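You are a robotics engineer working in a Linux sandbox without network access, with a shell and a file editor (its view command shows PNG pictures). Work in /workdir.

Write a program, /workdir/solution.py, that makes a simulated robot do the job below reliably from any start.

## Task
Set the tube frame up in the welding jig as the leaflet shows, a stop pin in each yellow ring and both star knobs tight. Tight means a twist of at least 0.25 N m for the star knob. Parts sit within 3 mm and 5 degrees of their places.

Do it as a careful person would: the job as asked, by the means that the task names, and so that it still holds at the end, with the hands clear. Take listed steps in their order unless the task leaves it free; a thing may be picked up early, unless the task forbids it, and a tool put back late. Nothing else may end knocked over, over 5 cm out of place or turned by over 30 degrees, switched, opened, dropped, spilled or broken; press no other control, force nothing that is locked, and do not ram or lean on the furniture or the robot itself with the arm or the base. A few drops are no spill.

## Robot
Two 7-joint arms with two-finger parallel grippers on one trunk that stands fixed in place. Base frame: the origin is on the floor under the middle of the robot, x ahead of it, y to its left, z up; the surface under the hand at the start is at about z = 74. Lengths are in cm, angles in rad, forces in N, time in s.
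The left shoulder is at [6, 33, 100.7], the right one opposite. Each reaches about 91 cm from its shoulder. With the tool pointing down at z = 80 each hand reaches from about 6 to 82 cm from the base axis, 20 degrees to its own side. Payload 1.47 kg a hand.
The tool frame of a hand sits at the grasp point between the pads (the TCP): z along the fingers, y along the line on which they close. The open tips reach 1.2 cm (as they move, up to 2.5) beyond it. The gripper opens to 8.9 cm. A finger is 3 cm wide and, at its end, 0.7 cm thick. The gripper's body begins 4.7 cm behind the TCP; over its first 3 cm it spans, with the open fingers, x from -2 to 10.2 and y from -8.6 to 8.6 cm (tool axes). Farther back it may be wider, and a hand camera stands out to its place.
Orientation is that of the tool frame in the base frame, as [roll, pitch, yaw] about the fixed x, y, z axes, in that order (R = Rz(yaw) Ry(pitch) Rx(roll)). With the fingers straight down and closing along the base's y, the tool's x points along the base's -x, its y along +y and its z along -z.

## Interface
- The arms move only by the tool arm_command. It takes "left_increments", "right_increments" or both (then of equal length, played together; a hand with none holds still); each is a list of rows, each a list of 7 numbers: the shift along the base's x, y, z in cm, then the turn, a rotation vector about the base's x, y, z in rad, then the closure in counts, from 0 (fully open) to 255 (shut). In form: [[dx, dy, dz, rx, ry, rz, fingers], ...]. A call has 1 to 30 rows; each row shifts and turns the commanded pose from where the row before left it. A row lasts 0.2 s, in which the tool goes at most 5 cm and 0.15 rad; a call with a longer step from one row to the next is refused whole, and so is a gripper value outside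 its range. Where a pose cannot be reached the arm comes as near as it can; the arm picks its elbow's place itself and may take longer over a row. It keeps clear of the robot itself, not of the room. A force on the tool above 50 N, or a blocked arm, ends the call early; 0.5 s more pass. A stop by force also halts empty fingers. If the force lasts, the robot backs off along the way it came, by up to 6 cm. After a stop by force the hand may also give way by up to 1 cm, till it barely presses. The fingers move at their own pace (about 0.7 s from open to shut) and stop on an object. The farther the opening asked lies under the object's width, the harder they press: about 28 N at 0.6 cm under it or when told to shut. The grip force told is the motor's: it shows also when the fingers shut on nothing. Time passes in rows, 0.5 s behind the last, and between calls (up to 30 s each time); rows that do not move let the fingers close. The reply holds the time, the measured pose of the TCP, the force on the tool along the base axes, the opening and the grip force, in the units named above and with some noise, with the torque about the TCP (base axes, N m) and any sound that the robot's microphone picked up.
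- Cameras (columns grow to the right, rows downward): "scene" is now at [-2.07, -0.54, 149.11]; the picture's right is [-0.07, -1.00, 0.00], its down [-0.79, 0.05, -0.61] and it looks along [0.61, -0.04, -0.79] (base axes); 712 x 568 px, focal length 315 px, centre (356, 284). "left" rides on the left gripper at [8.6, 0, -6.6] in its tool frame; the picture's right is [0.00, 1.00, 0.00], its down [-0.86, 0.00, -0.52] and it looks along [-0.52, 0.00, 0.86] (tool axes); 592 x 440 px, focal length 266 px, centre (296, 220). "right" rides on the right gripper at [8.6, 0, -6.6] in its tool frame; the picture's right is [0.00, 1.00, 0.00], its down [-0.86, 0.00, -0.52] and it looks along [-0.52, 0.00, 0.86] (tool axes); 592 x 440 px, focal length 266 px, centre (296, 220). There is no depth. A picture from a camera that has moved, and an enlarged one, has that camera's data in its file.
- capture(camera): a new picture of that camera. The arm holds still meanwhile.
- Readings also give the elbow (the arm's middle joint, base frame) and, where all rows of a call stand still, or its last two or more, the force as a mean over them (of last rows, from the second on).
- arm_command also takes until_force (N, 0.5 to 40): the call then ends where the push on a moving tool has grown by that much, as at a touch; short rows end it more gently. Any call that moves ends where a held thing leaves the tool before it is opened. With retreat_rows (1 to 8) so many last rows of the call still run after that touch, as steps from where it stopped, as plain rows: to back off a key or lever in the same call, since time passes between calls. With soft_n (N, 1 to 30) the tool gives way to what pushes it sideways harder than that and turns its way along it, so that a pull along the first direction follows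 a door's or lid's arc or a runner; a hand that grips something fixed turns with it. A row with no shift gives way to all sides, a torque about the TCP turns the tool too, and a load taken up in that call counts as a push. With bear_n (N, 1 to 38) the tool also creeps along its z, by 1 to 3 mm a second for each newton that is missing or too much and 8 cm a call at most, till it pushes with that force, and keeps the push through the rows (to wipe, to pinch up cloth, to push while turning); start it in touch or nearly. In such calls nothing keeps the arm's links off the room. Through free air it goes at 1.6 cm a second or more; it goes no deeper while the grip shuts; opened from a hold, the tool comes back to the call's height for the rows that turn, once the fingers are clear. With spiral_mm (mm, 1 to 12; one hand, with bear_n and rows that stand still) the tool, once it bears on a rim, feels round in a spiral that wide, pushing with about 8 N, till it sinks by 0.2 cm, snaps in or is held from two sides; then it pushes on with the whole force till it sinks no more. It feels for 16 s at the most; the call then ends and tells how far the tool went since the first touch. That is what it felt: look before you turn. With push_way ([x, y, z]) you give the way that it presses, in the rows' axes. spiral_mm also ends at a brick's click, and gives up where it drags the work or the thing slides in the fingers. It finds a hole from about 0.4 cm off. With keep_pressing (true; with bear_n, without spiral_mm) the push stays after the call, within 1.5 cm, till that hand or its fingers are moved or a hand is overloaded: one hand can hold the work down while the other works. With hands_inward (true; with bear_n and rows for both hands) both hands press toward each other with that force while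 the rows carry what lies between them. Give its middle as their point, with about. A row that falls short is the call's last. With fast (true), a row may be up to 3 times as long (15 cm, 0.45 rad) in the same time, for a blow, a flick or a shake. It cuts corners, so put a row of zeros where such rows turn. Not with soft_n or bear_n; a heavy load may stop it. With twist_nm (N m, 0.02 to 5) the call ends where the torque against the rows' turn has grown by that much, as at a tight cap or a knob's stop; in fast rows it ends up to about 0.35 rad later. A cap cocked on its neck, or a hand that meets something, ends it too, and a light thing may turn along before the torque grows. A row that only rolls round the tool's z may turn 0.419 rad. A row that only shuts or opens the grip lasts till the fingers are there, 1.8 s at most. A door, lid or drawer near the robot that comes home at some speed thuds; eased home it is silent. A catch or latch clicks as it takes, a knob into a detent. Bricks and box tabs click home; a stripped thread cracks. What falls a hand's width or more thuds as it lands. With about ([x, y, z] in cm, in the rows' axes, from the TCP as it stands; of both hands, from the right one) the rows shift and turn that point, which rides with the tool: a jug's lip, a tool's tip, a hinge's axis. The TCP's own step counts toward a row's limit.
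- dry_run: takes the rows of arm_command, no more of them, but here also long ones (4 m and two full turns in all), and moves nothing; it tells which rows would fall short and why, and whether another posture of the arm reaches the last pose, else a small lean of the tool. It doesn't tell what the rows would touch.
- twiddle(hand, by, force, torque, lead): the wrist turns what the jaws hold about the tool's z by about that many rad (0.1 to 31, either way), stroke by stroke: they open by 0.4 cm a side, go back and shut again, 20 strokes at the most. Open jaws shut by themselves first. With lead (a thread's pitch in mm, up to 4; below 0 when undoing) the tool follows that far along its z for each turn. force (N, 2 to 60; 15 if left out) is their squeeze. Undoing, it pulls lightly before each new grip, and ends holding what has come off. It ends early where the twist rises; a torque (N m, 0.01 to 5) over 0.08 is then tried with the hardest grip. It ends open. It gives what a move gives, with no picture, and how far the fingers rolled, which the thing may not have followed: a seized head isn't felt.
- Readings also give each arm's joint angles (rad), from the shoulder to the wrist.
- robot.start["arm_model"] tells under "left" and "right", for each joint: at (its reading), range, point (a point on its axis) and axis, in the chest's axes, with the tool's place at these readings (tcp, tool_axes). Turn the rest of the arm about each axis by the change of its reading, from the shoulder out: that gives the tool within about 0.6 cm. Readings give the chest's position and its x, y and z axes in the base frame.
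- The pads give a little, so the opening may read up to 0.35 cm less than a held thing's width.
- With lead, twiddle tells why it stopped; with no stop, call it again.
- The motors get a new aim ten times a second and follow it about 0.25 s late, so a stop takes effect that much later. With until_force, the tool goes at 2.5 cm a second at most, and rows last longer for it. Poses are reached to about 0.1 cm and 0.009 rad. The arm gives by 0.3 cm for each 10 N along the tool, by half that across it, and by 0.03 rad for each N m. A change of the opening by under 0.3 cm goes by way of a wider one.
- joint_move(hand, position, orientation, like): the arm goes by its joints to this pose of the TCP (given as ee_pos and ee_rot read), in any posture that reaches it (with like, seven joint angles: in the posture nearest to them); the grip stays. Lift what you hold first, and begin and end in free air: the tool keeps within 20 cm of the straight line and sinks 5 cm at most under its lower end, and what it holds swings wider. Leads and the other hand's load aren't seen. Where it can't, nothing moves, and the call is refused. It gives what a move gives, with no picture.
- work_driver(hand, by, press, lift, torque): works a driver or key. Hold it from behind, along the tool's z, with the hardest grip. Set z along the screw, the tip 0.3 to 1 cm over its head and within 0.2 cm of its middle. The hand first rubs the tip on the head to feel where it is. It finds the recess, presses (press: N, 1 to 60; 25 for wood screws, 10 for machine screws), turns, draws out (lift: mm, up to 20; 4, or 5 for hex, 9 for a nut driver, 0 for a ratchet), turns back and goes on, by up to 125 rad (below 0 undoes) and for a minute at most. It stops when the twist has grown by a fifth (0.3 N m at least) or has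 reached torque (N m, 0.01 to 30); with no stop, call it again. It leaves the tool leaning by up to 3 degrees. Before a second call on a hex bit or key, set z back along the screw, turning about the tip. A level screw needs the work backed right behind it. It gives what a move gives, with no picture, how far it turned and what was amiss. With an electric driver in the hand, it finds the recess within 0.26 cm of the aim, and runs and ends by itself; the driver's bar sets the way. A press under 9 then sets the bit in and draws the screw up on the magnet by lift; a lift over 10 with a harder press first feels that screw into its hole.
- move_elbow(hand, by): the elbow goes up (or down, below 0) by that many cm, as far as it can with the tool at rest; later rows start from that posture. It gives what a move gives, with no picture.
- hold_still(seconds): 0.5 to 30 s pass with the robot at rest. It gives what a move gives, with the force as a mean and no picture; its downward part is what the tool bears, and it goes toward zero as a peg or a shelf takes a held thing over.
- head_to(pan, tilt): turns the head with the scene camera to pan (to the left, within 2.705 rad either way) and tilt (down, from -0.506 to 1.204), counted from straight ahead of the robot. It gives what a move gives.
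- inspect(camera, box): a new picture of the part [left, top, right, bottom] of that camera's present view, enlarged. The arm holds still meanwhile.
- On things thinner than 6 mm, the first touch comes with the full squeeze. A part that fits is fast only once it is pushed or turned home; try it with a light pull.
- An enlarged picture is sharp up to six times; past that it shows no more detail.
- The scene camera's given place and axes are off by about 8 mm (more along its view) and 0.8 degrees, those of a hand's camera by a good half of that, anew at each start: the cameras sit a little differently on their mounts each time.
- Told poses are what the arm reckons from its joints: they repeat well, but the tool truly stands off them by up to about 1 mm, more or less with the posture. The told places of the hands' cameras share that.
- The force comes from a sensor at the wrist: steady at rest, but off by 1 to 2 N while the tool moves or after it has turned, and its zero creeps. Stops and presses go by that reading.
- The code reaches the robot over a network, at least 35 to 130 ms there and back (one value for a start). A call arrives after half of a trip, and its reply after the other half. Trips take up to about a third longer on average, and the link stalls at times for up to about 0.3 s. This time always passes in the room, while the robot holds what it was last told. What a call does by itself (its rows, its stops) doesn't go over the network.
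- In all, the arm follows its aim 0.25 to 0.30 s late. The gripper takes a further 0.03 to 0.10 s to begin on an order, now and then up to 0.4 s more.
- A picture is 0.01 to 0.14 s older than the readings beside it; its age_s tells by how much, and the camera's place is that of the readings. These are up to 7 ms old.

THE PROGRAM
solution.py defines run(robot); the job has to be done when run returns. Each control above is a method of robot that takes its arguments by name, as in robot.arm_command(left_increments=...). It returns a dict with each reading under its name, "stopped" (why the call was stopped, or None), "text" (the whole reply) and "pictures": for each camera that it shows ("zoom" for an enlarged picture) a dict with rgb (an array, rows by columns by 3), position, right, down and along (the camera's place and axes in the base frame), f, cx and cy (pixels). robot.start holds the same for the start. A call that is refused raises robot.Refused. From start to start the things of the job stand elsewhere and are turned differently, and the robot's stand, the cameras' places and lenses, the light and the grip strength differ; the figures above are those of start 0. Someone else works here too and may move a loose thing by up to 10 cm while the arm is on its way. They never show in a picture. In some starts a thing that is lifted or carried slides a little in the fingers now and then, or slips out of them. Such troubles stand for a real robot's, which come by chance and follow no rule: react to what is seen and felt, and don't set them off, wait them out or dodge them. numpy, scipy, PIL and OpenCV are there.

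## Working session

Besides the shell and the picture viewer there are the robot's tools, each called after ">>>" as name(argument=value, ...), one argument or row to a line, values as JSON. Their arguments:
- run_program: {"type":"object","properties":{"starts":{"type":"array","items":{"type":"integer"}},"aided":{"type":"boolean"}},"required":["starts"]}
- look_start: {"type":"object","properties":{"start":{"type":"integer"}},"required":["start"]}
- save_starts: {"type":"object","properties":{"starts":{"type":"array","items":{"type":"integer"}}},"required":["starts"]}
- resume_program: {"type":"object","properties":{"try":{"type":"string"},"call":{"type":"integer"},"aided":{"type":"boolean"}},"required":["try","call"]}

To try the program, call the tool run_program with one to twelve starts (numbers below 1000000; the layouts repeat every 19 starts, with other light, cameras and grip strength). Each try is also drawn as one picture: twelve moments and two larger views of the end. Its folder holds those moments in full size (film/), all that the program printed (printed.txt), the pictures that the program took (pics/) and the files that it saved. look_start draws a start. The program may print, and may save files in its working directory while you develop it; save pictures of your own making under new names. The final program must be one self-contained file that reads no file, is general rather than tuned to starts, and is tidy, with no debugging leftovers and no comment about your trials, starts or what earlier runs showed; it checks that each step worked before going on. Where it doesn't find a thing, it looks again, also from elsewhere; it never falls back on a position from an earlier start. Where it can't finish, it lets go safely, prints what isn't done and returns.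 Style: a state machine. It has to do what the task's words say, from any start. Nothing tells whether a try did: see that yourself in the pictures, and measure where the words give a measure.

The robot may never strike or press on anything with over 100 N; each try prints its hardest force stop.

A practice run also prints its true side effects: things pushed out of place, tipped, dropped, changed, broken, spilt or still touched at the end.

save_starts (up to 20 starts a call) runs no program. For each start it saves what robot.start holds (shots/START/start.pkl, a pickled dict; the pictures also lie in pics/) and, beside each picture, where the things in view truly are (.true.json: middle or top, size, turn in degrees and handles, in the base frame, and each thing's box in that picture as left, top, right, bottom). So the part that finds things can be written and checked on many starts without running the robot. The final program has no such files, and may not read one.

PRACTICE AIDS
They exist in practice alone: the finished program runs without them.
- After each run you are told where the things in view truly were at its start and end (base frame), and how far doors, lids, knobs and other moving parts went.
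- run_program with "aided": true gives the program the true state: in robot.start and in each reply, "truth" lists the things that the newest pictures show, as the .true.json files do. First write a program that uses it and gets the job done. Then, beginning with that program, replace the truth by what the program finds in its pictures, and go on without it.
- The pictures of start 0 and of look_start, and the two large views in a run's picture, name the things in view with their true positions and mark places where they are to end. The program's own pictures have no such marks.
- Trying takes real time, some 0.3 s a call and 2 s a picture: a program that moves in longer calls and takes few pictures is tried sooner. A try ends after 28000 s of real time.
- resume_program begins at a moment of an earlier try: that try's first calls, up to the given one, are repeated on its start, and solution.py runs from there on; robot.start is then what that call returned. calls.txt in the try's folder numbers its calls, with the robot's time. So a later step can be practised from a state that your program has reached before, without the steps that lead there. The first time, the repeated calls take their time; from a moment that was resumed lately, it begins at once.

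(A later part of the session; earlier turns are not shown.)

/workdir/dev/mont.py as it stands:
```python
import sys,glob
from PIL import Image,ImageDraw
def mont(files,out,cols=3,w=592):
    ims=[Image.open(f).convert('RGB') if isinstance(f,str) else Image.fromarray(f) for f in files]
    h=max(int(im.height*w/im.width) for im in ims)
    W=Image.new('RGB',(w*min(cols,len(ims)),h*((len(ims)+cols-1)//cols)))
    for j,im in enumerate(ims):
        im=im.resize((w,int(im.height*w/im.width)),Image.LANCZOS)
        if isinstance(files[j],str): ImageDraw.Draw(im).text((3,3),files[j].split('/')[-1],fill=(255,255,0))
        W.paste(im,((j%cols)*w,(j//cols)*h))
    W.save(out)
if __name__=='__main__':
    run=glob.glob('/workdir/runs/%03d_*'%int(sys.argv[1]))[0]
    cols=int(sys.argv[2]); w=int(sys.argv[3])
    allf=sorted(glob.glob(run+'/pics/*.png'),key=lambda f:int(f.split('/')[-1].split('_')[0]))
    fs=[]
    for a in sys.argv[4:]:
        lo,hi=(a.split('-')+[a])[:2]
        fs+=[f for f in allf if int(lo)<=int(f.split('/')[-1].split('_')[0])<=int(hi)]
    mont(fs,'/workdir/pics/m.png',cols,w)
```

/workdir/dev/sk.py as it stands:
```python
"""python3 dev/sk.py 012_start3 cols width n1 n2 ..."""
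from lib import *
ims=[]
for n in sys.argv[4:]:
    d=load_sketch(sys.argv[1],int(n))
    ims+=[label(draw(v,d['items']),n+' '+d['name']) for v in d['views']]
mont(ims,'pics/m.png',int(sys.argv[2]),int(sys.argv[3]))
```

```bash
cd /workdir; cat dev/tv.sh; W=170 dev/tv.sh 022_start38 '^(move|pluck|!!|== (SURVEY|SHOVE|SEEK|RESEAT|PLUCK|TIGHTEN)|doubt|around)'
```

```text
#!/bin/bash
# dev/tv.sh run [from-pattern] : compact trace
f=$(ls -d /workdir/runs/*$1 | tail -1)/trace.txt
awk -v p="${2:-.}" '$0~p{on=1} on' $f | grep -v -E "^(travel|joints|settled|== (CHOOSE|APPROACH|GRIP|CARRY|LOWER|RELEASE|RECOVER)|KEYS|kept|jig|calibrate|width)" | sed -e 's/stopped stopped in row/stop/; s/the commanded pose.*got//; s/the force on the tool changed by as much as was asked;/force/; s/0\.00/0/g; s/-0\([] ]\)/0\1/g' | cut -c1-${W:-200}
== SURVEY 80.60
lost
sketch 1 survey
found (leaflet [19.82 -0.75 -3.25] 1.00 0.71) (pin rack [-1.49 29.08 -0.35] 1.00 0.64) (long tube [3.13 -30.93 -2.00] 1.00 0.70) (long tube [-6.73 -25.42 -2.00] 1.00 0.72
move stop pin right 0.30 True [-19.02 10.95 -1.10] [0 0 1.00] to [-10 -12.50 -0.10] [0 0 1.00]
examined [-0.02 -0.03 0 0 0 0] 0.65 0.44 1.00
sketch 2 examine
grip 0 (4.00 4.00) [0 0 1.99] [0 0 -1.00] [0 0 -1.00]
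hold [0.03 0 -0.05 0 0.20 0] 0.67 0.45 1.27
hold [0.03 0 -0.05 0 0.22 0] 0.67 0.45 1.27
hold [0.03 0 -0.05 0 0.23 0] 0.67 0.45 1.27
sketch 3 hold
lowered stop pin 0 stay 0.73 [-0.40 -0.30 -1.00] [0.03 -0.02 0.72 0.41 -0.02 -0.34]
rests stop pin [0.02 -0.01 0.02 0 0 0] 0.74 0.49 1.53
sketch 4 rests
move stop pin right 0 True [-24.57 6.90 -1.10] [0 0 1.00] to [10 -12.50 -0.10] [0 0 1.00]
examined [-0.02 0 0 0 0 0] 0.65 0.43 1.00
sketch 5 examine
grip 0 (4.00 4.00) [0 0 1.99] [0 0 -1.00] [0 0 -1.00]
hold [0.06 -0.01 -0.04 0 0.35 0.02] 0.63 0.42 1.33
hold [0.06 -0.01 -0.04 0 0.39 0.02] 0.63 0.42 1.33
hold [0.06 -0.01 -0.04 0 0.40 0.02] 0.63 0.42 1.33
sketch 6 hold
lowered stop pin 0 stay 0.74 [0.40 -0.10 -1.10] [0.01 0 0.70 0.09 0.10 0]
rests stop pin [0 0 0.03 0 0 0] 0.71 0.47 1.57
sketch 7 rests
move stop pin right 0 True [-23.70 29.81 -1.10] [0 0 1.00] to [-10 12.50 -0.10] [0 0 1.00]
examined [-0.03 0 0 0 0 0] 0.69 0.46 1.00
sketch 8 examine
grip 0 (4.00 4.00) [0 0 1.99] [0 0 -1.00] [0 0 -1.00]
hold [0.04 -0.01 -0.06 0 0.19 0] 0.64 0.43 1.21
hold [0.05 -0.01 -0.06 0 0.20 0] 0.64 0.43 1.21
hold [0.05 -0.01 -0.06 0 0.21 0] 0.64 0.43 1.21
sketch 9 hold
lowered stop pin 0 stay 0.73 [2.40 0.60 0] [-0.03 0.01 0.83 0 -0.34 0]
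rests stop pin [-0.01 0.01 0.02 0 0 0] 0.75 0.50 1.47
sketch 10 rests
move stop pin right 0 True [-24.35 20.08 -1.10] [0 0 1.00] to [5.00 -17.50 -0.10] [0 0 1.00]
examined [-0.02 -0.02 0 0 0 0] 0.70 0.47 1.00
sketch 11 examine
grip 0 (4.00 4.00) [0 0 1.99] [0 0 -1.00] [0 0 -1.00]
!! grip: the stop pin is no longer in the fingers
stop 1 (right hand): the held thing left the tool; the commanded pose is now the measured one [0.20 -0.10 -0.40] [-0.01 -0.01 -8.54 0 0 0]
== SURVEY 244.20
lost
sketch 12 survey
found (leaflet [19.83 -0.74 -3.25] 1.00 0.71) (pin rack [-1.48 29.09 -0.35] 1.00 0.64) (long tube [3.14 -30.92 -2.00] 1.00 0.71) (long tube [-6.72 -25.41 -2.00] 1.00 0.72
move stop pin right 0.30 True [-24.47 20.17 -1.10] [0 0 1.00] to [5.00 -17.50 -0.10] [0 0 1.00]
examined [-0.02 0 0 0 0 0] 0.72 0.48 1.00
sketch 13 examine
grip 0 (4.00 4.00) [0 0 1.99] [0 0 -1.00] [0 0 -1.00]
hold [0.04 -0.01 -0.06 0 0.26 0] 0.65 0.43 1.28
hold [0.04 -0.01 -0.06 0 0.29 0] 0.65 0.43 1.28
hold [0.04 -0.01 -0.06 0 0.29 0] 0.65 0.43 1.28
sketch 14 hold
lowered stop pin 0 stay 0.75 [2.30 0.10 -0.70] [-0.02 -0.02 0.83 0.12 0.03 0]
rests stop pin [0.03 -0.02 0.02 0 0 0] 0.73 0.49 1.58
sketch 15 rests
move stop pin left 0.31 True [9.03 43.51 -1.10] [0 0 1.00] to [5.00 17.50 -0.10] [0 0 1.00]
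examined [-0.08 -0.03 0 0 0 0] 0.68 0.45 1.00
sketch 16 examine
grip 0.01 (4.00 4.00) [0 0 1.99] [0 0 -1.00] [0 0 -1.00]
hold [0.03 0.04 -0.07 0 0.12 -0.01] 0.63 0.42 1.38
hold [0.03 0.04 -0.08 0 0.13 -0.01] 0.63 0.42 1.38
hold [0.03 0.04 -0.08 0 0.14 -0.01] 0.62 0.42 1.38
sketch 17 hold
lowered stop pin 0 stay 0.65 [0.70 0 -0.80] [-0.02 -0.02 0.70 -0.01 0.10 0]
rests stop pin [0 -0.01 0.03 0 0 0] 0.74 0.50 1.58
sketch 18 rests
move stop pin left 0.91 True [19.95 30.93 -1.10] [0 0 1.00] to [10 12.50 -0.10] [0 0 1.00]
examined [-0.05 -0.01 0 0 0 0] 0.67 0.44 1.00
sketch 19 examine
grip 0.90 (4.00 4.00) [-0.46 0 2.33] [0.26 0 -0.97] [0.25 -0.07 -0.97]
hold [0.06 0.04 -0.07 0 0.52 0] 0.69 0.46 1.16
hold [0.06 0.04 -0.07 0 0.55 0] 0.69 0.46 1.16
hold [0.06 0.04 -0.07 0 0.55 0] 0.69 0.46 1.16
sketch 20 hold
lowered stop pin 0 stay 0.77 [-0.10 0.20 -0.70] [0.01 0.01 0.72 -0.19 0.01 0]
rests stop pin [0 -0.01 0.03 0 0 0] 0.68 0.45 1.64
sketch 21 rests
move stop pin left 2.17 True [-1.95 22.92 -1.10] [0 0 1.00] to [0 2.50 -0.10] [0 0 1.00]
examined [-0.08 0.02 0 0 0 0] 0.75 0.50 1.00
sketch 22 examine
grip 2.17 (4.00 4.00) [0 -0.50 2.19] [0 0 -1.00] [0 0 -1.00]
hold [0.01 0.03 -0.05 0 0.07 -0.01] 0.65 0.43 1.20
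hold [0.02 0.03 -0.05 0 0.07 -0.01] 0.65 0.43 1.20
hold [0.02 0.03 -0.05 0 0.08 -0.01] 0.65 0.43 1.20
sketch 23 hold
lowered stop pin 0 stay 0.50 [0.10 0.30 -0.80] [0.04 0 0.46 -0.16 0.29 0]
rests stop pin [0.01 0 0.02 0 0 0] 0.73 0.49 1.51
sketch 24 rests
move stop pin left 3.52 True [14.65 7.58 -1.10] [0 0 1.00] to [-5.00 -17.50 -0.10] [0 0 1.00]
examined [-0.04 0.04 0 0 0 0] 0.66 0.44 1.00
sketch 25 examine
grip 2.01 (4.00 4.00) [-0.13 0 2.26] [0.37 0 -0.93] [0.26 -0.26 -0.93]
hold [0.04 0.03 -0.05 0 0.45 -0.01] 0.70 0.47 1.07
hold [0.04 0.03 -0.05 0 0.48 -0.01] 0.70 0.47 1.07
hold [0.04 0.03 -0.05 0 0.48 -0.01] 0.70 0.47 1.07
sketch 26 hold
lowered stop pin 0 stay 0.88 [0.10 -0.20 -0.90] [-0.05 0.03 0.86 0.13 -0.10 -0.01]
rests stop pin [0 -0.01 0.02 0 0 0] 0.72 0.48 1.68
sketch 27 rests
move stop pin left 4.25 True [27.19 25.62 -1.10] [0 0 1.00] to [-5.00 17.50 -0.10] [0 0 1.00]
examined [-0.04 0.03 0 0 0 0] 0.68 0.46 1.00
sketch 28 examine
grip 4.22 (4.00 4.00) [-1.11 0.64 2.31] [0.52 -0.30 -0.80] [0 -0.60 -0.80]
hold [0.12 0.03 -0.13 0 0.34 0] 0.74 0.50 1.40
hold [0.12 0.03 -0.14 0 0.38 0] 0.74 0.50 1.40
hold [0.12 0.03 -0.14 0 0.38 0] 0.74 0.50 1.40
sketch 29 hold
lowered stop pin 0 stay 1.02 [-2.50 0.30 -0.40] [0.03 -0.04 1.07 0.13 -0.27 -0.05]
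rests stop pin [0 0.04 0.06 0 0 0] 0.75 0.50 1.78
sketch 30 rests
move stop pin left 15.26 False [-10.13 21.92 -2.07] [0.01 -1.00 0.01] to [-20 6.00 -2.07] [0 -1.00 0]
examined [0.01 0.02 0.04 1.73 0.02 -0.79] 0.75 0.50 1.21
sketch 31 examine
grip 15.27 (4.00 4.00) [-1.99 -0.05 -0.20] [0 0.02 -1.00] [0 0 -1.00]
hold [-0.03 0.04 -0.01 0 0.83 0.01] 0.69 0.46 1.00
hold [-0.02 0.04 -0.01 0 0.89 0.01] 0.69 0.46 1.00
hold [-0.02 0.04 -0.01 0 0.91 0.01] 0.69 0.46 1.00
sketch 32 hold
stop 12 (left hand): force  [-0.20 0.20 0.40] [0.08 -0.03 0.23 0 0 0]
lowered stop pin 0 stay -0.20 [-0.20 0.20 0.40] [0.08 -0.03 0.03 -0.10 0.11 0.20]
move stop pin left 8.37 False [-20 6.00 -2.07] [0 -1.00 0] to [-20 -2.00 -1.10] [0 0 1.00]
examined [0.09 -0.04 -0.01 0.38 0 -0.13] 0.65 0.43 2.00
sketch 33 examine
grip 8.62 (4.00 4.00) [-2.05 -0.05 1.32] [0 0.51 -0.86] [0.43 0.75 -0.50]
hold [-0.04 0.03 -0.03 0 -0.05 0] 0.74 0.50 0.88
hold [-0.04 0.03 -0.03 0 -0.09 0] 0.74 0.49 0.88
hold [-0.04 0.03 -0.03 0 -0.09 0] 0.74 0.49 0.88
sketch 34 hold
stop 9 (left hand): force  [0.20 0.10 0.30] [0.04 -0.03 0.27 0 0 0]
lowered stop pin 0 stay -0.20 [0.20 0.10 0.30] [0.04 -0.03 0.07 -0.11 0.08 0.06]
move stop pin right 0.38 True [-20 -2.00 -1.10] [0 0 1.00] to [0 -2.50 -0.10] [0 0 1.00]
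examined [0.03 -0.01 0 0 0 0] 0.68 0.45 1.00
sketch 35 examine
grip 0.08 (4.00 4.00) [0 0 1.99] [0 0 -1.00] [0 0 -1.00]
hold [0.07 -0.01 -0.08 0 0.45 0] 0.68 0.45 0.81
hold [0.08 -0.01 -0.09 0 0.42 0] 0.68 0.45 0.81
hold [0.08 -0.01 -0.09 0 0.42 0] 0.68 0.45 0.81
sketch 36 hold
lowered stop pin 0 stay 0.69 [0 -0.20 -0.90] [0.01 0.02 0.67 -0.05 0.11 0]
rests stop pin [-0.01 -0.01 0.01 0 0 0] 0.68 0.45 1.42
sketch 37 rests
== SURVEY 603.50
lost
sketch 38 survey
found (leaflet [19.82 -0.75 -3.25] 1.00 0.71) (pin rack [-1.49 29.07 -0.35] 1.00 0.68) (long tube [3.13 -30.93 -2.00] 1.00 0.71) (long tube [-6.73 -25.42 -2.00] 1.00 0.72
move long tube right 0.92 True [3.13 -30.93 -2.00] [0 0 1.00] to [7.50 0 1.15] [0 0 1.00]
examined [-0.13 0.01 0 0 0 0.10] 0.78 0.52 0.74
sketch 39 examine
grip 0.61 (4.10 4.10) [0 0 1.58] [0 0 -1.00] [0 0 -1.00]
hold [0.13 0 -0.09 0 0.18 0.16] 0.68 0.55 1.28
hold [0.13 0 -0.09 0 0.27 0.10] 0.68 0.55 1.34
hold [0.13 0 -0.09 0 0.28 0.09] 0.68 0.55 1.34
sketch 40 hold
lowered long tube 0 stay -0.06 [0.30 0.50 -1.30] [0.01 0.01 0.08 0.13 -0.09 0.19]
rests long tube [0.03 0.05 0.09 0 0 0.11] 0.67 0.45 1.69
sketch 41 rests
move long tube right 0.74 True [-6.73 -25.42 -2.00] [0 0 1.00] to [-7.50 0 1.15] [0 0 1.00]
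examined [-0.15 0.01 0 0 0 0.06] 0.76 0.51 0.74
sketch 42 examine
grip 0.74 (4.10 4.10) [0 0 1.58] [0 0 -1.00] [0 0 -1.00]
stop 8 (right hand): the held thing left the tool; the commanded pose is now the measured one [-0.20 0 -0.10] [-0.07 0.04 -0.01 -0.01 0 0]
!! grip: the right arm was stopped: stopped in row 8 (right hand): the held thing left the tool; the commanded pose is now the measured one
== SURVEY 674.80
lost
sketch 43 survey
found (leaflet [19.82 -0.75 -3.25] 1.00 0.72) (pin rack [-1.49 29.07 -0.35] 1.00 0.68) (long tube [-6.79 -25.37 -2.00] 1.00 0.73) (short tube [-9.86 -51.28 -2.00] 1.00 0.
move long tube right 1.04 True [-6.79 -25.37 -2.00] [0 0 1.00] to [-7.50 0 1.15] [0 0 1.00]
examined [-0.12 0.01 0 0 0 0.13] 0.73 0.49 0.74
sketch 44 examine
grip 0.74 (4.10 4.10) [0 0 1.58] [0 0 -1.00] [0 0 -1.00]
hold [0.10 0 -0.08 0 0.02 0.25] 0.84 0.74 1.23
hold [0.10 0.01 -0.08 0 0.02 0.26] 0.84 0.73 1.23
hold [0.10 0.01 -0.08 0 0.03 0.26] 0.84 0.73 1.23
sketch 45 hold
lowered long tube 0 stay -0.16 [0.10 0 2.00] [0.03 0 0.09 0.11 -0.08 -0.23]
rests long tube [-0.02 -0.03 0.09 0 0 -0.27] 0.77 0.68 1.64
sketch 46 rests
move short tube right 0.60 True [-4.59 -38.04 -2.00] [0 0 1.00] to [0 -15.00 1.15] [0 0 1.00]
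examined [-0.06 0.04 0 0 0 0.03] 0.75 0.61 1.00
sketch 47 examine
grip 0.60 (4.10 4.10) [0.51 0 1.91] [-0.25 -0.07 -0.97] [-0.26 0 -0.97]
hold [0.05 0 -0.07 -0.01 0.10 -0.04] 0.75 0.69 1.73
hold [0.05 0 -0.08 -0.01 0.18 -0.06] 0.75 0.69 1.73
hold [0.05 0 -0.08 -0.02 0.19 -0.06] 0.75 0.69 1.73
sketch 48 hold
stop 15 (right hand): force  [-0.40 -0.10 -1.70] [0.05 0.06 0.18 0 0 0]
lowered short tube 0 stay -0.10 [-0.40 -0.10 -1.70] [0.05 0.06 0.08 0.22 0.07 -0.14]
rests short tube [0.19 0.08 0 0 0 -0.17] 0.81 0.60 1.02
sketch 49 rests
move short tube right 1.18 True [-9.86 -51.28 -2.00] [0 0 1.00] to [0 15.00 1.15] [0 0 1.00]
examined [-0.11 -0.05 0 0 0 -0.13] 0.76 0.43 1.00
sketch 50 examine
grip 1.18 (4.10 4.10) [0 0 1.58] [0 0 -1.00] [0 0 -1.00]
hold [0.14 -0.01 -0.06 0 0.07 -0.03] 0.69 0.71 1.50
hold [0.14 -0.01 -0.08 0 0.20 -0.06] 0.70 0.71 1.51
hold [0.14 -0.01 -0.08 0 0.22 -0.06] 0.70 0.71 1.51
sketch 51 hold
lowered short tube 0 stay -0.12 [0 0.30 0.20] [0.09 0.01 0.03 0.02 -0.14 -0.25]
rests short tube [0.16 0.01 0.02 0 0 -0.16] 0.71 0.54 1.24
sketch 52 rests
move cross tube right 2.03 True [13.07 -43.28 -2.00] [0 0 1.00] to [0 0 1.15] [0 0 1.00]
examined [-0.04 0.03 0 0 0 -0.18] 0.90 0.80 1.00
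sketch 53 examine
grip 2.03 (4.10 4.10) [-3.91 0 1.91] [0.23 -0.11 -0.97] [0.26 0 -0.97]
hold [0.07 0 -0.01 0 -0.64 -0.01] 0.71 0.46 1.49
hold [0.06 0 0.02 0 -0.95 0.01] 0.71 0.52 1.49
hold [0.06 0 0.02 0 -1.00 0.02] 0.72 0.52 1.49
sketch 54 hold
stop 14 (right hand): force  [0.50 -0.30 -0.20] [0.02 0.06 0.25 0 0 0]
lowered cross tube 0 stay -0.20 [0.50 -0.30 -0.20] [0.02 0.06 0.05 -0.04 -0.05 -0.10]
rests cross tube [-0.03 0.05 -0.02 0 0 0.14] 0.74 0.76 1.24
sketch 55 rests
== SURVEY 827.10
lost
sketch 56 survey
found (leaflet [19.82 -0.74 -3.25] 1.00 0.72) (pin rack [-1.49 29.08 -0.35] 1.00 0.68) (clamp bar [-3.99 38.00 -2.65] 1.00 0.75) (clamp bar [-16.75 49.84 -2.65] 1.00 0.63
move clamp bar left 1.10 True [-16.75 49.84 -2.65] [0 0 1.00] to [0 -7.50 3.00] [0 0 1.00]
examined [-0.03 0.01 0 0 0 0.07] 0.90 0.85 1.00
sketch 57 examine
grip 0.80 (4.10 4.10) [-2.66 0 2.45] [0.10 -0.24 -0.97] [0.26 0 -0.97]
hold [0.07 0.04 -0.09 0.01 0.31 -0.05] 0.78 0.52 1.19
hold [0.08 0.04 -0.12 0.01 0.55 -0.05] 0.79 0.53 1.19
hold [0.08 0.04 -0.12 0.01 0.59 -0.05] 0.79 0.53 1.19
sketch 58 hold
lowered clamp bar 0 stay -0.20 [1.40 0.50 -0.10] [0 -0.04 0.04 -0.09 -0.40 0.01]
rests clamp bar [-0.10 -0.03 0.16 0 0 -0.01] 0.75 0.46 1.49
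sketch 59 rests
move clamp bar left 1.03 True [-3.99 38.00 -2.65] [0 0 1.00] to [0 7.50 3.00] [0 0 1.00]
examined [0.01 0.01 0 0 0 -0.02] 0.89 0.85 1.00
sketch 60 examine
grip 1.03 (4.10 4.10) [0 0 2.12] [0 0 -1.00] [0 0 -1.00]
hold [0.01 0.03 -0.05 0 0.27 -0.18] 0.79 0.67 1.64
hold [0.01 0.03 -0.06 0 0.36 -0.18] 0.79 0.67 1.64
hold [0.01 0.03 -0.06 0 0.38 -0.18] 0.79 0.67 1.64
sketch 61 hold
lowered clamp bar 0 stay -0.20 [-0.10 -0.60 0] [0.03 -0.10 0.07 -0.12 -0.12 0.48]
rests clamp bar [0.03 -0.05 0.04 0 0 0.42] 0.81 0.62 1.88
sketch 62 rests
move star knob left 0.02 True [-4.18 44.53 -1.50] [0 0 1.00] to [0 7.50 6.10] [0 0 1.00]
examined [-0.12 -0.06 0 0 0 0.25] 0.83 0.55 1.00
sketch 63 examine
grip 0.02 (5.90 5.90) [0 0 1.25] [0 0 -1.00] [0 0 -1.00]
stop 7 (left hand): the held thing left the tool; the commanded pose is now the measured one [-0.10 -0.20 0.10] [0.03 0.03 0 0 0 0]
!! grip: the left arm was stopped: stopped in row 7 (left hand): the held thing left the tool; the commanded pose is now the measured one
== SURVEY 924.70
lost
sketch 64 survey
found (leaflet [19.82 -0.74 -3.25] 1.00 0.73) (pin rack [-1.50 29.08 -0.35] 1.00 0.67) (star knob [-7.07 51.41 -2.65] -1.00 0.93) (star knob [15.36 44.68 -1.50] 1.00 0.74
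move star knob left 0.60 True [15.36 44.68 -1.50] [0 0 1.00] to [0 7.50 6.10] [0 0 1.00]
doubtful 0.14 0.09
sketch 65 around
around [15.36 44.68 -1.50]
examined [-0.85 -0.13 0 0 0 -7.12] 0.14 0.09 1.00
sketch 66 examine
!! approach: the star knob is not where it was seen
== SURVEY 948.40
lost
sketch 67 survey
found (leaflet [19.82 -0.74 -3.25] 1.00 0.73) (pin rack [-1.49 29.08 -0.35] 1.00 0.68) (star knob [-7.07 51.41 -2.65] -1.00 0.93) (star knob [11.19 47.54 -1.50] 1.00 0.72
move star knob left 0.35 True [11.19 47.54 -1.50] [0 0 1.00] to [0 7.50 6.10] [0 0 1.00]
examined [-0.11 -0.05 0 0 0 -0.17] 0.82 0.55 1.00
sketch 68 examine
grip 0.05 (5.90 5.90) [0 0 1.25] [0 0 -1.00] [0 0 -1.00]
hold [0.11 0.03 -0.17 0 -0.68 -0.34] 0.67 0.44 1.61
hold [0.11 0.03 -0.17 0 -0.81 -0.35] 0.67 0.44 1.61
hold [0.11 0.03 -0.17 0 -0.82 -0.35] 0.66 0.44 1.61
sketch 69 hold
lowered star knob 0 stay -0.20 [-2.00 1.30 4.60] [0.03 -0.02 0.14 -0.27 -0.21 0]
rests star knob [0.02 0 0.12 0 0 -0.24] 0.85 0.57 2.00
sketch 70 rests
== SURVEY 993.60
lost
sketch 71 survey
found (leaflet [19.82 -0.75 -3.25] 1.00 0.72) (pin rack [-1.49 29.08 -0.35] 1.00 0.68) (star knob [-7.07 51.40 -2.65] -1.00 0.93)
== PLUCK 1001.00
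pluck star knob left -0.20 [-7.07 51.40 -2.65] [0 0 -1.00]
doubtful 0.69 0.46
sketch 72 around
around [-7.07 51.40 -2.65] ([-7.22 51.35 -2.65] [0 0 -1.00] 0.82)
examined [-0.15 -0.08 0 0 0 -0.15] 0.69 0.46 1.00
sketch 73 examine
grip -0.20 (5.00) [0 0 -2.38] [0 0 -1.00] None
stop 12 (left hand): force  [0 -0.20 0.20] [0.02 -0.05 0.99 0 0 0]
== SURVEY 1069.90
lost
sketch 74 survey
found (leaflet [19.82 -0.74 -3.25] 1.00 0.73) (pin rack [-1.49 29.08 -0.35] 1.00 0.67) (star knob [-19.87 5.90 -2.65] -1.00 0.97)
== PLUCK 1075.20
pluck star knob left -0.19 [-19.87 5.90 -2.65] [0 0 -1.00]
doubtful 0.65 0.43
sketch 75 around
around [-19.87 5.90 -2.65] ([-20 5.93 -2.65] [0 0 -1.00] 0.82)
examined [-0.13 -0.01 0 0 0 0.12] 0.65 0.43 1.00
sketch 76 examine
grip -0.19 (5.00) [0 0 -2.38] [0 0 -1.00] None
stop 13 (left hand): force  [-0.10 -0.10 0.50] [0.04 -0.03 0.98 0 0 0]
== SURVEY 1139.80
lost
sketch 77 survey
found (leaflet [19.83 -0.75 -3.25] 1.00 0.73) (pin rack [-1.50 29.08 -0.35] 1.00 0.67) (star knob [-19.89 5.93 -2.65] -1.00 0.96)
== PLUCK 1145.00
pluck star knob left -0.19 [-19.89 5.93 -2.65] [0 0 -1.00]
doubtful 0.66 0.44
sketch 78 around
around [-19.89 5.93 -2.65] ([-20.05 5.98 -2.65] [0 0 -1.00] 0.84)
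examined [-0.15 0.02 0 0 0 0.03] 0.66 0.44 1.00
sketch 79 examine
grip -0.19 (5.00) [0 0 -2.38] [0 0 -1.00] None
stop 13 (left hand): force  [0.10 0 0.60] [0.02 -0.04 0.96 0 0 0]
== SURVEY 1210.80
lost
sketch 80 survey
found (leaflet [19.82 -0.74 -3.25] 1.00 0.72) (pin rack [-1.49 29.08 -0.35] 1.00 0.67) (star knob [-19.85 5.94 -2.65] -1.00 0.95)
== PLUCK 1216.20
pluck star knob left -0.19 [-19.85 5.94 -2.65] [0 0 -1.00]
doubtful 0.66 0.44
sketch 81 around
around [-19.85 5.94 -2.65] ([-19.97 5.98 -2.65] [0 0 -1.00] 0.83)
examined [-0.14 0 0 0 0 -0.21] 0.66 0.44 1.00
sketch 82 examine
grip -0.19 (5.00) [0 0 -2.38] [0 0 -1.00] None
stop 13 (left hand): force  [0.10 0 0.70] [0.08 0 0.96 0 0 0]
== SURVEY 1282.40
lost
sketch 83 survey
found (leaflet [19.81 -0.75 -3.25] 1.00 0.72) (pin rack [-1.49 29.08 -0.35] 1.00 0.68) (star knob [-19.77 5.96 -2.65] -1.00 0.95)
== PLUCK 1288.50
pluck star knob left -0.19 [-19.77 5.96 -2.65] [0 0 -1.00]
doubtful 0.65 0.44
sketch 84 around
around [-19.77 5.96 -2.65] ([-19.89 6.00 -2.65] [0 0 -1.00] 0.85)
examined [-0.15 0 0 0 0 -0.05] 0.65 0.44 1.00
sketch 85 examine
grip -0.19 (5.00) [0 0 -2.38] [0 0 -1.00] None
stop 12 (left hand): force  [0.10 -0.10 0.20] [0.05 -0.05 0.96 0 0 0]
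== SURVEY 1352.30
lost
sketch 86 survey
found (leaflet [19.82 -0.75 -3.25] 1.00 0.72) (pin rack [-1.48 29.08 -0.35] 1.00 0.68) (star knob [-19.88 5.96 -2.65] -1.00 0.94)
== PLUCK 1358.30
pluck star knob left -0.19 [-19.88 5.96 -2.65] [0 0 -1.00]
doubtful 0.64 0.43
sketch 87 around
around [-19.88 5.96 -2.65] ([-20.01 5.98 -2.65] [0 0 -1.00] 0.81)
examined [-0.18 0.02 0 0 0 -0.08] 0.64 0.43 1.00
sketch 88 examine
grip -0.19 (5.00) [0 0 -2.38] [0 0 -1.00] None
stop 12 (left hand): force  [-0.40 0.30 1.00] [0.01 -0.02 0.96 0 0 0]
== SURVEY 1423.50
lost
sketch 89 survey
found (leaflet [19.83 -0.75 -3.25] 1.00 0.73) (pin rack [-1.49 29.08 -0.35] 1.00 0.67) (star knob [-19.83 6.01 -2.65] -1.00 0.94)
== PLUCK 1428.80
pluck star knob left -0.19 [-19.83 6.01 -2.65] [0 0 -1.00]
doubtful 0.66 0.44
sketch 90 around
around [-19.83 6.01 -2.65] ([-19.96 6.04 -2.65] [0 0 -1.00] 0.85)
examined [-0.14 -0.01 0 0 0 -0.01] 0.66 0.44 1.00
sketch 91 examine
grip -0.19 (5.00) [0 0 -2.38] [0 0 -1.00] None
stop 13 (left hand): force  [0.10 0 0.70] [0.04 -0.06 0.99 0 0 0]
== SURVEY 1493.80
lost
sketch 92 survey
found (leaflet [19.82 -0.74 -3.25] 1.00 0.73) (pin rack [-1.50 29.09 -0.35] 1.00 0.67) (star knob [-19.93 5.95 -2.65] -1.00 0.96)
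== PLUCK 1499.00
pluck star knob left -0.19 [-19.93 5.95 -2.65] [0 0 -1.00]
doubtful 0.66 0.44
sketch 93 around
around [-19.93 5.95 -2.65] ([-20.04 5.99 -2.65] [0 0 -1.00] 0.82)
examined [-0.18 0.02 0 0 0 -0.11] 0.66 0.44 1.00
sketch 94 examine
grip -0.19 (5.00) [0 0 -2.38] [0 0 -1.00] None
stop 13 (left hand): force  [0.30 -0.20 0.70] [-0.02 -0.04 1.00 0 0 0]
== SURVEY 1563.80
lost
sketch 95 survey
found (leaflet [19.82 -0.75 -3.25] 1.00 0.72) (pin rack [-1.49 29.08 -0.35] 1.00 0.67) (star knob [-19.79 5.89 -2.65] -1.00 0.97)
== PLUCK 1569.20
pluck star knob left -0.19 [-19.79 5.89 -2.65] [0 0 -1.00]
doubtful 0.67 0.44
sketch 96 around
around [-19.79 5.89 -2.65] ([-19.91 5.94 -2.65] [0 0 -1.00] 0.83)
examined [-0.13 0.01 0 0 0 -0.42] 0.67 0.44 1.00
sketch 97 examine
grip -0.19 (5.00) [0 0 -2.38] [0 0 -1.00] None
stop 13 (left hand): force  [0.10 0.30 0.60] [0.06 -0.10 1.02 0 0 0]
== SURVEY 1633.50
lost
sketch 98 survey
found (leaflet [19.81 -0.75 -3.25] 1.00 0.72) (pin rack [-1.49 29.08 -0.35] 1.00 0.68) (star knob [-19.88 5.91 -2.65] -1.00 0.95)
== PLUCK 1639.50
pluck star knob left -0.19 [-19.88 5.91 -2.65] [0 0 -1.00]
doubtful 0.65 0.44
sketch 99 around
around [-19.88 5.91 -2.65] ([-20.02 5.95 -2.65] [0 0 -1.00] 0.81)
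examined [-0.14 0.01 0 0 0 -0.24] 0.66 0.44 1.00
sketch 100 examine
grip -0.19 (5.00) [0 0 -2.38] [0 0 -1.00] None
stop 12 (left hand): force  [0.10 -0.10 0.20] [0.03 -0.03 0.97 0 0 0]
== SURVEY 1705.80
lost
sketch 101 survey
found (leaflet [19.83 -0.74 -3.25] 1.00 0.73) (pin rack [-1.50 29.09 -0.35] 1.00 0.67) (star knob [-19.79 5.95 -2.65] -1.00 0.96)
== PLUCK 1711.00
pluck star knob left -0.19 [-19.79 5.95 -2.65] [0 0 -1.00]
doubtful 0.68 0.45
sketch 102 around
around [-19.79 5.95 -2.65] ([-19.92 5.98 -2.65] [0 0 -1.00] 0.83)
examined [-0.13 -0.01 0 0 0 -0.20] 0.68 0.45 1.00
sketch 103 examine
grip -0.19 (5.00) [0 0 -2.38] [0 0 -1.00] None
stop 13 (left hand): force  [0 0.20 0.20] [0.11 -0.03 0.96 0 0 0]
== SURVEY 1773.40
lost
sketch 104 survey
found (leaflet [19.82 -0.74 -3.25] 1.00 0.72) (pin rack [-1.49 29.09 -0.35] 1.00 0.68) (star knob [-19.80 5.93 -2.65] -1.00 0.96)
== PLUCK 1778.80
pluck star knob left -0.19 [-19.80 5.93 -2.65] [0 0 -1.00]
doubtful 0.67 0.44
sketch 105 around
around [-19.80 5.93 -2.65] ([-19.94 5.96 -2.65] [0 0 -1.00] 0.83)
examined [-0.13 -0.02 0 0 0 -0.29] 0.67 0.44 1.00
sketch 106 examine
grip -0.19 (5.00) [0 0 -2.38] [0 0 -1.00] None
stop 12 (left hand): force  [-0.20 0 -0.60] [0 -0.02 1.09 0 0 0]
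== SURVEY 1842.40
lost
sketch 107 survey
found (leaflet [19.82 -0.74 -3.25] 1.00 0.73) (pin rack [-1.49 29.09 -0.35] 1.00 0.67) (star knob [-19.88 5.91 -2.65] -1.00 0.95)
== PLUCK 1847.80
pluck star knob left -0.19 [-19.88 5.91 -2.65] [0 0 -1.00]
doubtful 0.65 0.44
sketch 108 around
around [-19.88 5.91 -2.65] ([-20.02 5.93 -2.65] [0 0 -1.00] 0.83)
examined [-0.14 0 0 0 0 -0.05] 0.65 0.44 1.00
sketch 109 examine
grip -0.19 (5.00) [0 0 -2.38] [0 0 -1.00] None
stop 12 (left hand): force  [0.10 -0.10 0.50] [0.11 0 0.97 0 0 0]
== SURVEY 1912.00
lost
sketch 110 survey
found (leaflet [19.82 -0.75 -3.25] 1.00 0.73) (pin rack [-1.49 29.08 -0.35] 1.00 0.68) (star knob [-19.83 6.01 -2.65] -1.00 0.95)
== PLUCK 1917.50
pluck star knob left -0.19 [-19.83 6.01 -2.65] [0 0 -1.00]
doubtful 0.66 0.44
sketch 111 around
around [-19.83 6.01 -2.65] ([-19.91 6.03 -2.65] [0 0 -1.00] 0.82)
examined [-0.17 0.02 0 0 0 0.15] 0.66 0.44 1.00
sketch 112 examine
grip -0.19 (5.00) [0 0 -2.38] [0 0 -1.00] None
stop 13 (left hand): force  [-0.20 0.10 0.70] [0.09 -0.08 0.97 0 0 0]
== SURVEY 1984.50
lost
sketch 113 survey
found (leaflet [19.81 -0.74 -3.25] 1.00 0.73) (pin rack [-1.50 29.08 -0.35] 1.00 0.67) (star knob [-19.82 5.90 -2.65] -1.00 0.96)
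== PLUCK 1989.70
pluck star knob left -0.19 [-19.82 5.90 -2.65] [0 0 -1.00]
doubtful 0.65 0.44
sketch 114 around
around [-19.82 5.90 -2.65] ([-19.94 5.95 -2.65] [0 0 -1.00] 0.83)
examined [-0.16 0.03 0 0 0 71.45] 0.66 0.44 1.00
sketch 115 examine
grip -0.20 (5.00) [0.13 0 -2.38] [0 0 -1.00] None
stop 13 (left hand): force  [0.20 -0.20 0.30] [0.06 -0.02 1.02 0 0 0]
== SURVEY 2056.50
lost
sketch 116 survey
found (leaflet [19.81 -0.75 -3.25] 1.00 0.72) (pin rack [-1.49 29.08 -0.35] 1.00 0.68) (star knob [-19.90 5.84 -2.65] -1.00 0.95)
== PLUCK 2062.70
pluck star knob left -0.19 [-19.90 5.84 -2.65] [0 0 -1.00]
doubtful 0.65 0.44
sketch 117 around
around [-19.90 5.84 -2.65] ([-20.04 5.87 -2.65] [0 0 -1.00] 0.82)
examined [-0.14 0.01 0 0 0 -0.52] 0.65 0.43 1.00
sketch 118 examine
grip -0.19 (5.00) [0 0 -2.38] [0 0 -1.00] None
stop 13 (left hand): force  [0.30 0.10 0.90] [0.03 0.06 0.98 0 0 0]
== SURVEY 2129.50
lost
sketch 119 survey
found (leaflet [19.81 -0.74 -3.25] 1.00 0.72) (pin rack [-1.49 29.09 -0.35] 1.00 0.68) (star knob [-19.85 6.05 -2.65] -1.00 0.94)
== PLUCK 2135.60
pluck star knob left -0.19 [-19.85 6.05 -2.65] [0 0 -1.00]
doubtful 0.66 0.44
sketch 120 around
around [-19.85 6.05 -2.65] ([-19.96 6.07 -2.65] [0 0 -1.00] 0.84)
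examined [-0.17 0.03 0 0 0 0.19] 0.66 0.44 1.00
sketch 121 examine
grip -0.19 (5.00) [0 0 -2.38] [0 0 -1.00] None
stop 13 (left hand): force  [0.40 -0.20 0.70] [0.01 -0.04 0.98 0 0 0]
== SURVEY 2202.70
lost
sketch 122 survey
found (leaflet [19.82 -0.74 -3.25] 1.00 0.74) (pin rack [-1.50 29.09 -0.35] 1.00 0.67) (star knob [-19.83 5.97 -2.65] -1.00 0.94)
== PLUCK 2207.90
pluck star knob left -0.19 [-19.83 5.97 -2.65] [0 0 -1.00]
doubtful 0.69 0.46
sketch 123 around
around [-19.83 5.97 -2.65] ([-19.97 6.03 -2.65] [0 0 -1.00] 0.80)
examined [-0.13 0.01 0 0 0 -0.33] 0.69 0.46 1.00
sketch 124 examine
grip -0.19 (5.00) [0 0 -2.38] [0 0 -1.00] None
stop 12 (left hand): force  [0.20 -0.20 0.10] [0.01 -0.01 0.97 0 0 0]
== SURVEY 2273.50
lost
sketch 125 survey
found (leaflet [19.82 -0.75 -3.25] 1.00 0.72) (pin rack [-1.48 29.08 -0.35] 1.00 0.68) (star knob [-19.92 6.01 -2.65] -1.00 0.95)
== PLUCK 2279.60
pluck star knob left -0.19 [-19.92 6.01 -2.65] [0 0 -1.00]
doubtful 0.63 0.42
sketch 126 around
around [-19.92 6.01 -2.65] ([-20.07 6.06 -2.65] [0 0 -1.00] 0.82)
examined [-0.17 0.02 0 0 0 0.10] 0.64 0.42 1.00
sketch 127 examine
grip -0.19 (5.00) [0 0 -2.38] [0 0 -1.00] None
stop 13 (left hand): force  [0 0.20 0.50] [0.02 -0.04 0.96 0 0 0]
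== SURVEY 2345.70
lost
sketch 128 survey
found (leaflet [19.82 -0.74 -3.25] 1.00 0.72) (pin rack [-1.49 29.08 -0.35] 1.00 0.67) (star knob [-19.81 5.97 -2.65] -1.00 0.94)
== PLUCK 2351.10
pluck star knob left -0.19 [-19.81 5.97 -2.65] [0 0 -1.00]
doubtful 0.64 0.43
sketch 129 around
around [-19.81 5.97 -2.65] ([-19.96 6.00 -2.65] [0 0 -1.00] 0.84)
examined [-0.18 0.01 0 0 0 -0.18] 0.64 0.43 1.00
sketch 130 examine
grip -0.19 (5.00) [0 0 -2.38] [0 0 -1.00] None
stop 14 (left hand): force  [-0.10 0.10 0.90] [0.03 -0.07 0.97 0 0 0]
== SURVEY 2417.80
lost
sketch 131 survey
found (leaflet [19.82 -0.75 -3.25] 1.00 0.73) (pin rack [-1.49 29.08 -0.35] 1.00 0.68) (star knob [-19.84 5.94 -2.65] -1.00 0.95)
== PLUCK 2423.20
pluck star knob left -0.19 [-19.84 5.94 -2.65] [0 0 -1.00]
doubtful 0.65 0.44
sketch 132 around
around [-19.84 5.94 -2.65] ([-19.94 6.00 -2.65] [0 0 -1.00] 0.84)
examined [-0.15 -0.01 0 0 0 -0.32] 0.65 0.44 1.00
sketch 133 examine
grip -0.19 (5.00) [0 0 -2.38] [0 0 -1.00] None
stop 13 (left hand): force  [0 -0.20 0.30] [0.04 -0.06 1.00 0 0 0]
== SURVEY 2487.30
lost
sketch 134 survey
found (leaflet [19.82 -0.74 -3.25] 1.00 0.73) (pin rack [-1.50 29.08 -0.35] 1.00 0.67) (star knob [-19.80 5.92 -2.65] -1.00 0.96)
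== PLUCK 2492.50
pluck star knob left -0.19 [-19.80 5.92 -2.65] [0 0 -1.00]
doubtful 0.68 0.45
sketch 135 around
around [-19.80 5.92 -2.65] ([-19.91 5.96 -2.65] [0 0 -1.00] 0.85)
examined [-0.13 0 0 0 0 -0.14] 0.68 0.45 1.00
sketch 136 examine
grip -0.19 (5.00) [0 0 -2.38] [0 0 -1.00] None
stop 12 (left hand): force  [-0.10 0.20 0.80] [0.07 -0.04 0.95 0 0 0]
== SURVEY 2556.90
lost
sketch 137 survey
found (leaflet [19.82 -0.74 -3.25] 1.00 0.73) (pin rack [-1.49 29.08 -0.35] 1.00 0.68) (star knob [-19.85 5.91 -2.65] -1.00 0.96)
== PLUCK 2562.30
pluck star knob left -0.19 [-19.85 5.91 -2.65] [0 0 -1.00]
doubtful 0.65 0.43
sketch 138 around
around [-19.85 5.91 -2.65] ([-19.97 5.94 -2.65] [0 0 -1.00] 0.84)
examined [-0.14 -0.01 0 0 0 0] 0.65 0.43 1.00
sketch 139 examine
grip -0.19 (5.00) [0 0 -2.38] [0 0 -1.00] None
stop 13 (left hand): force  [0.20 -0.30 0.20] [0.04 -0.03 0.99 0 0 0]
== SURVEY 2627.50
lost
sketch 140 survey
found (leaflet [19.82 -0.75 -3.25] 1.00 0.73) (pin rack [-1.49 29.08 -0.35] 1.00 0.67) (star knob [-19.91 5.89 -2.65] -1.00 0.93)
== PLUCK 2632.90
pluck star knob left -0.19 [-19.91 5.89 -2.65] [0 0 -1.00]
doubtful 0.67 0.44
sketch 141 around
around [-19.91 5.89 -2.65] ([-20.03 5.94 -2.65] [0 0 -1.00] 0.84)
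examined [-0.14 0 0 0 0 -0.56] 0.67 0.45 1.00
sketch 142 examine
grip -0.19 (5.00) [0 0 -2.38] [0 0 -1.00] None
stop 12 (left hand): force  [-0.30 0.40 0.90] [-0.02 -0.03 0.99 0 0 0]
== SURVEY 2697.60
lost
sketch 143 survey
found (leaflet [19.82 -0.75 -3.25] 1.00 0.72) (pin rack [-1.49 29.08 -0.35] 1.00 0.67) (star knob [-19.83 5.96 -2.65] -1.00 0.93)
== PLUCK 2703.00
pluck star knob left -0.19 [-19.83 5.96 -2.65] [0 0 -1.00]
doubtful 0.64 0.43
sketch 144 around
around [-19.83 5.96 -2.65] ([-19.95 6.02 -2.65] [0 0 -1.00] 0.85)
examined [-0.17 0.02 0 0 0 0] 0.64 0.43 1.00
sketch 145 examine
grip -0.19 (5.00) [0 0 -2.38] [0 0 -1.00] None
stop 12 (left hand): force  [0 -0.20 0.40] [0.10 0 1.01 0 0 0]
== SURVEY 2767.90
lost
sketch 146 survey
found (leaflet [19.82 -0.74 -3.25] 1.00 0.72) (pin rack [-1.49 29.09 -0.35] 1.00 0.67) (star knob [-19.81 5.96 -2.65] -1.00 0.92)
== PLUCK 2773.40
pluck star knob right -0.20 [-19.81 5.96 -2.65] [0 0 -1.00]
doubtful 0.68 0.46
sketch 147 around
around [-19.81 5.96 -2.65] ([-19.88 5.94 -2.65] [0 0 -1.00] 0.79)
examined [-0.11 -0.07 0 0 0 -0.67] 0.68 0.46 1.00
sketch 148 examine
grip -0.20 (5.00) [0 0 -2.38] [0 0 -1.00] None
stop 13 (right hand): force  [-0.40 -0.70 0.70] [0.09 0.03 0.99 0 0 0]
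== SURVEY 2837.50
lost
sketch 149 survey
found (leaflet [19.82 -0.74 -3.25] 1.00 0.72) (pin rack [-1.49 29.08 -0.35] 1.00 0.68) (star knob [-19.77 6.09 -2.65] -1.00 0.92)
!! DEV LIMIT
== FINISH 2842.80
!! Not done: 1 x star knob not in place
!! Not done: star knob not tight
```

```bash
cd /workdir && cat dev/lib.py; python3 dev/sk.py 022_start38 3 450 63 73 76; ls runs/022_start38 | grep -v '^sk' ; ls runs/022_start38/pics | wc -l
```

```text
import glob,sys,pickle,time
sys.path.insert(0,'/workdir/dev')
for _f in sorted(glob.glob('/workdir/src/*.py')):
    exec(compile(open(_f).read(),_f,'exec'))
from mont import mont
from meas import ortho
np.set_printoptions(precision=2,suppress=True,linewidth=170)
def draw(view,items,crop=None,size=400,gain=1.0):
    """items: (shape,pose[,colour]); crop: (point, radius cm)"""
    if crop is None: k=1;o=np.zeros(2);im=view.rgb.copy()
    else:
        c=view.project(np.array(crop[0],float));r=crop[1]*view.scale(np.array(crop[0],float));k=size/2/r;o=c-r
        im=cv2.warpAffine(view.rgb,np.array([[k,0,-k*o[0]],[0,k,-k*o[1]]]),(size,size),flags=cv2.INTER_CUBIC)
    if gain!=1: im=(255*(im/255.)**(1/gain)).astype(np.uint8)
    for it in items:
        p,t,w=it[0].outline(it[1],view.eye);sh=view.shows(p)
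        for q in (view.project(p[sh])-o)*k: cv2.circle(im,(int(q[0]*16),int(q[1]*16)),10,it[2] if len(it)>2 else (0,255,0),-1,cv2.LINE_AA,4)
    return im
def label(im,t):
    for i,l in enumerate(t.split('\n')): cv2.putText(im,l,(2,12+13*i),0,.42,(255,255,0),1)
    return im
def survey(s):
    cal=pickle.load(open('data/cal.pkl','rb'))[s]
    L=pickle.load(open(f'data/survey{s}.pkl','rb'));truth=L.pop()
    py=round((cal['scene'][1][1,3]+.47)/5)*5-.47
    for t in truth: t['p']=np.array(t['centre'])-[61.5,py,77.25]
    return {c:[View(l[2],cal[c][0],inverse(cal[c][1])) for l in L if l[0]==c] for c in('scene','left','right')},cal,truth
def pano(s):
    V,cal,T=survey(s)
    v0=V['scene'][0]
    c=v0.project(np.array([[x,y,-3.2] for x in(-40,42) for y in(-64,64)]));lo=np.maximum(c.min(0),0).astype(int);hi=np.minimum(c.max(0),v0.size).astype(int)
    p0=dict(v0.picture);p0.update(rgb=p0['rgb'][lo[1]:hi[1],lo[0]:hi[0]],cx=p0['cx']-lo[0],cy=p0['cy']-lo[1])
    return View(stitched([p0]+[v.picture for v in V['scene'][1:]]),cal['scene'][0],inverse(cal['scene'][1])),V,cal,T
def trace(*a): pass
def sketch(*a): pass
KN={k.name:k for k in ORDER+(RACK,LEAFLET)}
def load_sketch(run,n):
    d=pickle.load(open(sorted(glob.glob(f'/workdir/runs/*{run}'))[-1]+'/sk%03d.pkl'%n,'rb'));vs=[]
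    for e in d['views']:
        v=View(dict(e['picture'],rgb=cv2.imdecode(e['picture']['rgb'],1)),screens=[Hull(*h) for h in e['screens']]);v.eye,v.axes=e['eye'],e['axes'];vs.append(v)
    d['views']=vs;d['items']=[(KN[n].shape if n in KN else PLATE_FACE,p) for n,p in d['items']]
    d['others']=[Thing(KN[n],p) for n,p,me in d['things'] if not me];d['part']=next((Thing(KN[n],p) for n,p,me in d['things'] if me),None)
    return d
calls.txt
film
film.png
pics
printed.txt
solution.py
trace.txt
890
```

View /workdir/pics/m.png

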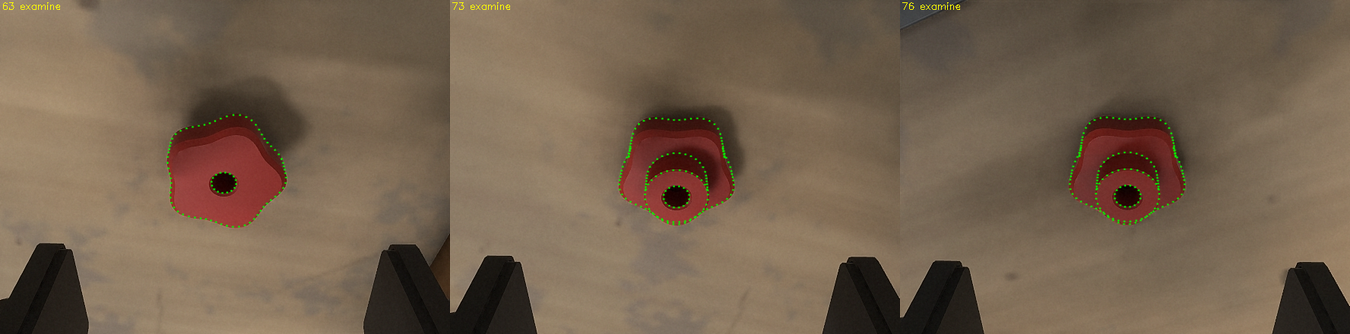

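```bash
cd /workdir && ls dev; cat dev/t_clear.py; grep -l "star knob.*\[0 0 -1.00\] to\|star knob.*\[-\?0.00 -\?0.00 -1.00\] to" runs/*/trace.txt; grep -h "^move star knob.*False" runs/*/trace.txt | cut -c1-150
```

```text
base0.py
build.py
cal0.py
cal5.pkl
collect.py
crop.py
ed.py
ends.py
jig.py
lib.py
m2.py
meas.py
mont.py
par.sh
sk.py
t.py
t_cal.py
t_clear.py
t_col.py
t_dbg.py
t_dbg2.py
t_end.py
t_find.py
t_first.py
t_mosaic.py
t_plan.py
t_sk.py
t_stat.py
t_sv.py
t_wrist.py
tail.py
tv.sh
x_drop.py
x_keys.py
x_short.py
"""redo surveys and plan clearing: run:n"""
from lib import *
cv2.setNumThreads(1)
class A:
    def __init__(s,n,eye): s.name=n;s.shoulder=np.array([-55.5,eye[1]+(33 if n=='L' else -33),23.45]);s.parked=False
    def strain(s,t): return strain(t,s.shoulder)
for a in sys.argv[1:]:
    r,n=a.split(':');d=load_sketch(r,int(n));v=d['views'][0]
    placed=[t for t in load_sketch(r,int(n)-1)['others'] if t.placed]
    kept=[p for p in placed if still_shows(p,v,solids_of(t for t in placed if t is not p))]
    S=Search(v,kept);S.find({k:max(len(k.places),1)-sum(t.kind is k for t in kept) for k in KINDS})
    th=S.things;arms=[A(n,v.eye) for n in 'LR'];print(a)
    for step in range(6):
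        t0=time.time()
        strays=[t for t in th if t.strayed]
        if not strays: break
        for t in strays: t.support=MEASURED
        kind=next(k for k in ORDER if sum(t.kind is k and t.placed for t in th)<len(k.places))
        places=[p for p in kind.places if not any(t.kind is kind and t.sits_at(p) for t in th)]
        P=Planner(th,arms)
        m=P.next_move([t for t in strays if t.kind is kind and not P.covering(t)],places)
        if m.cost==np.inf: m=P.clearing(strays)
        if m.cost==np.inf: print('  stuck');break
        print('  ','move' if m.stop else 'pluck',m.part.kind.name,m.part.pose[:3,3],m.part.pose[:3,2],'%.1f'%m.cost,m.arm.name,'close',m.pick[:3,1],'z',m.pick[:3,2],m.openings[0],'%.0fs'%(time.time()-t0))
        th.remove(m.part)
move star knob left 15.94 False [0.99 10.14 1.98] [0.20 -0.75 0.64] to [-20.00 0.00 -1.12] [0.00 -1.00 0.00]
```

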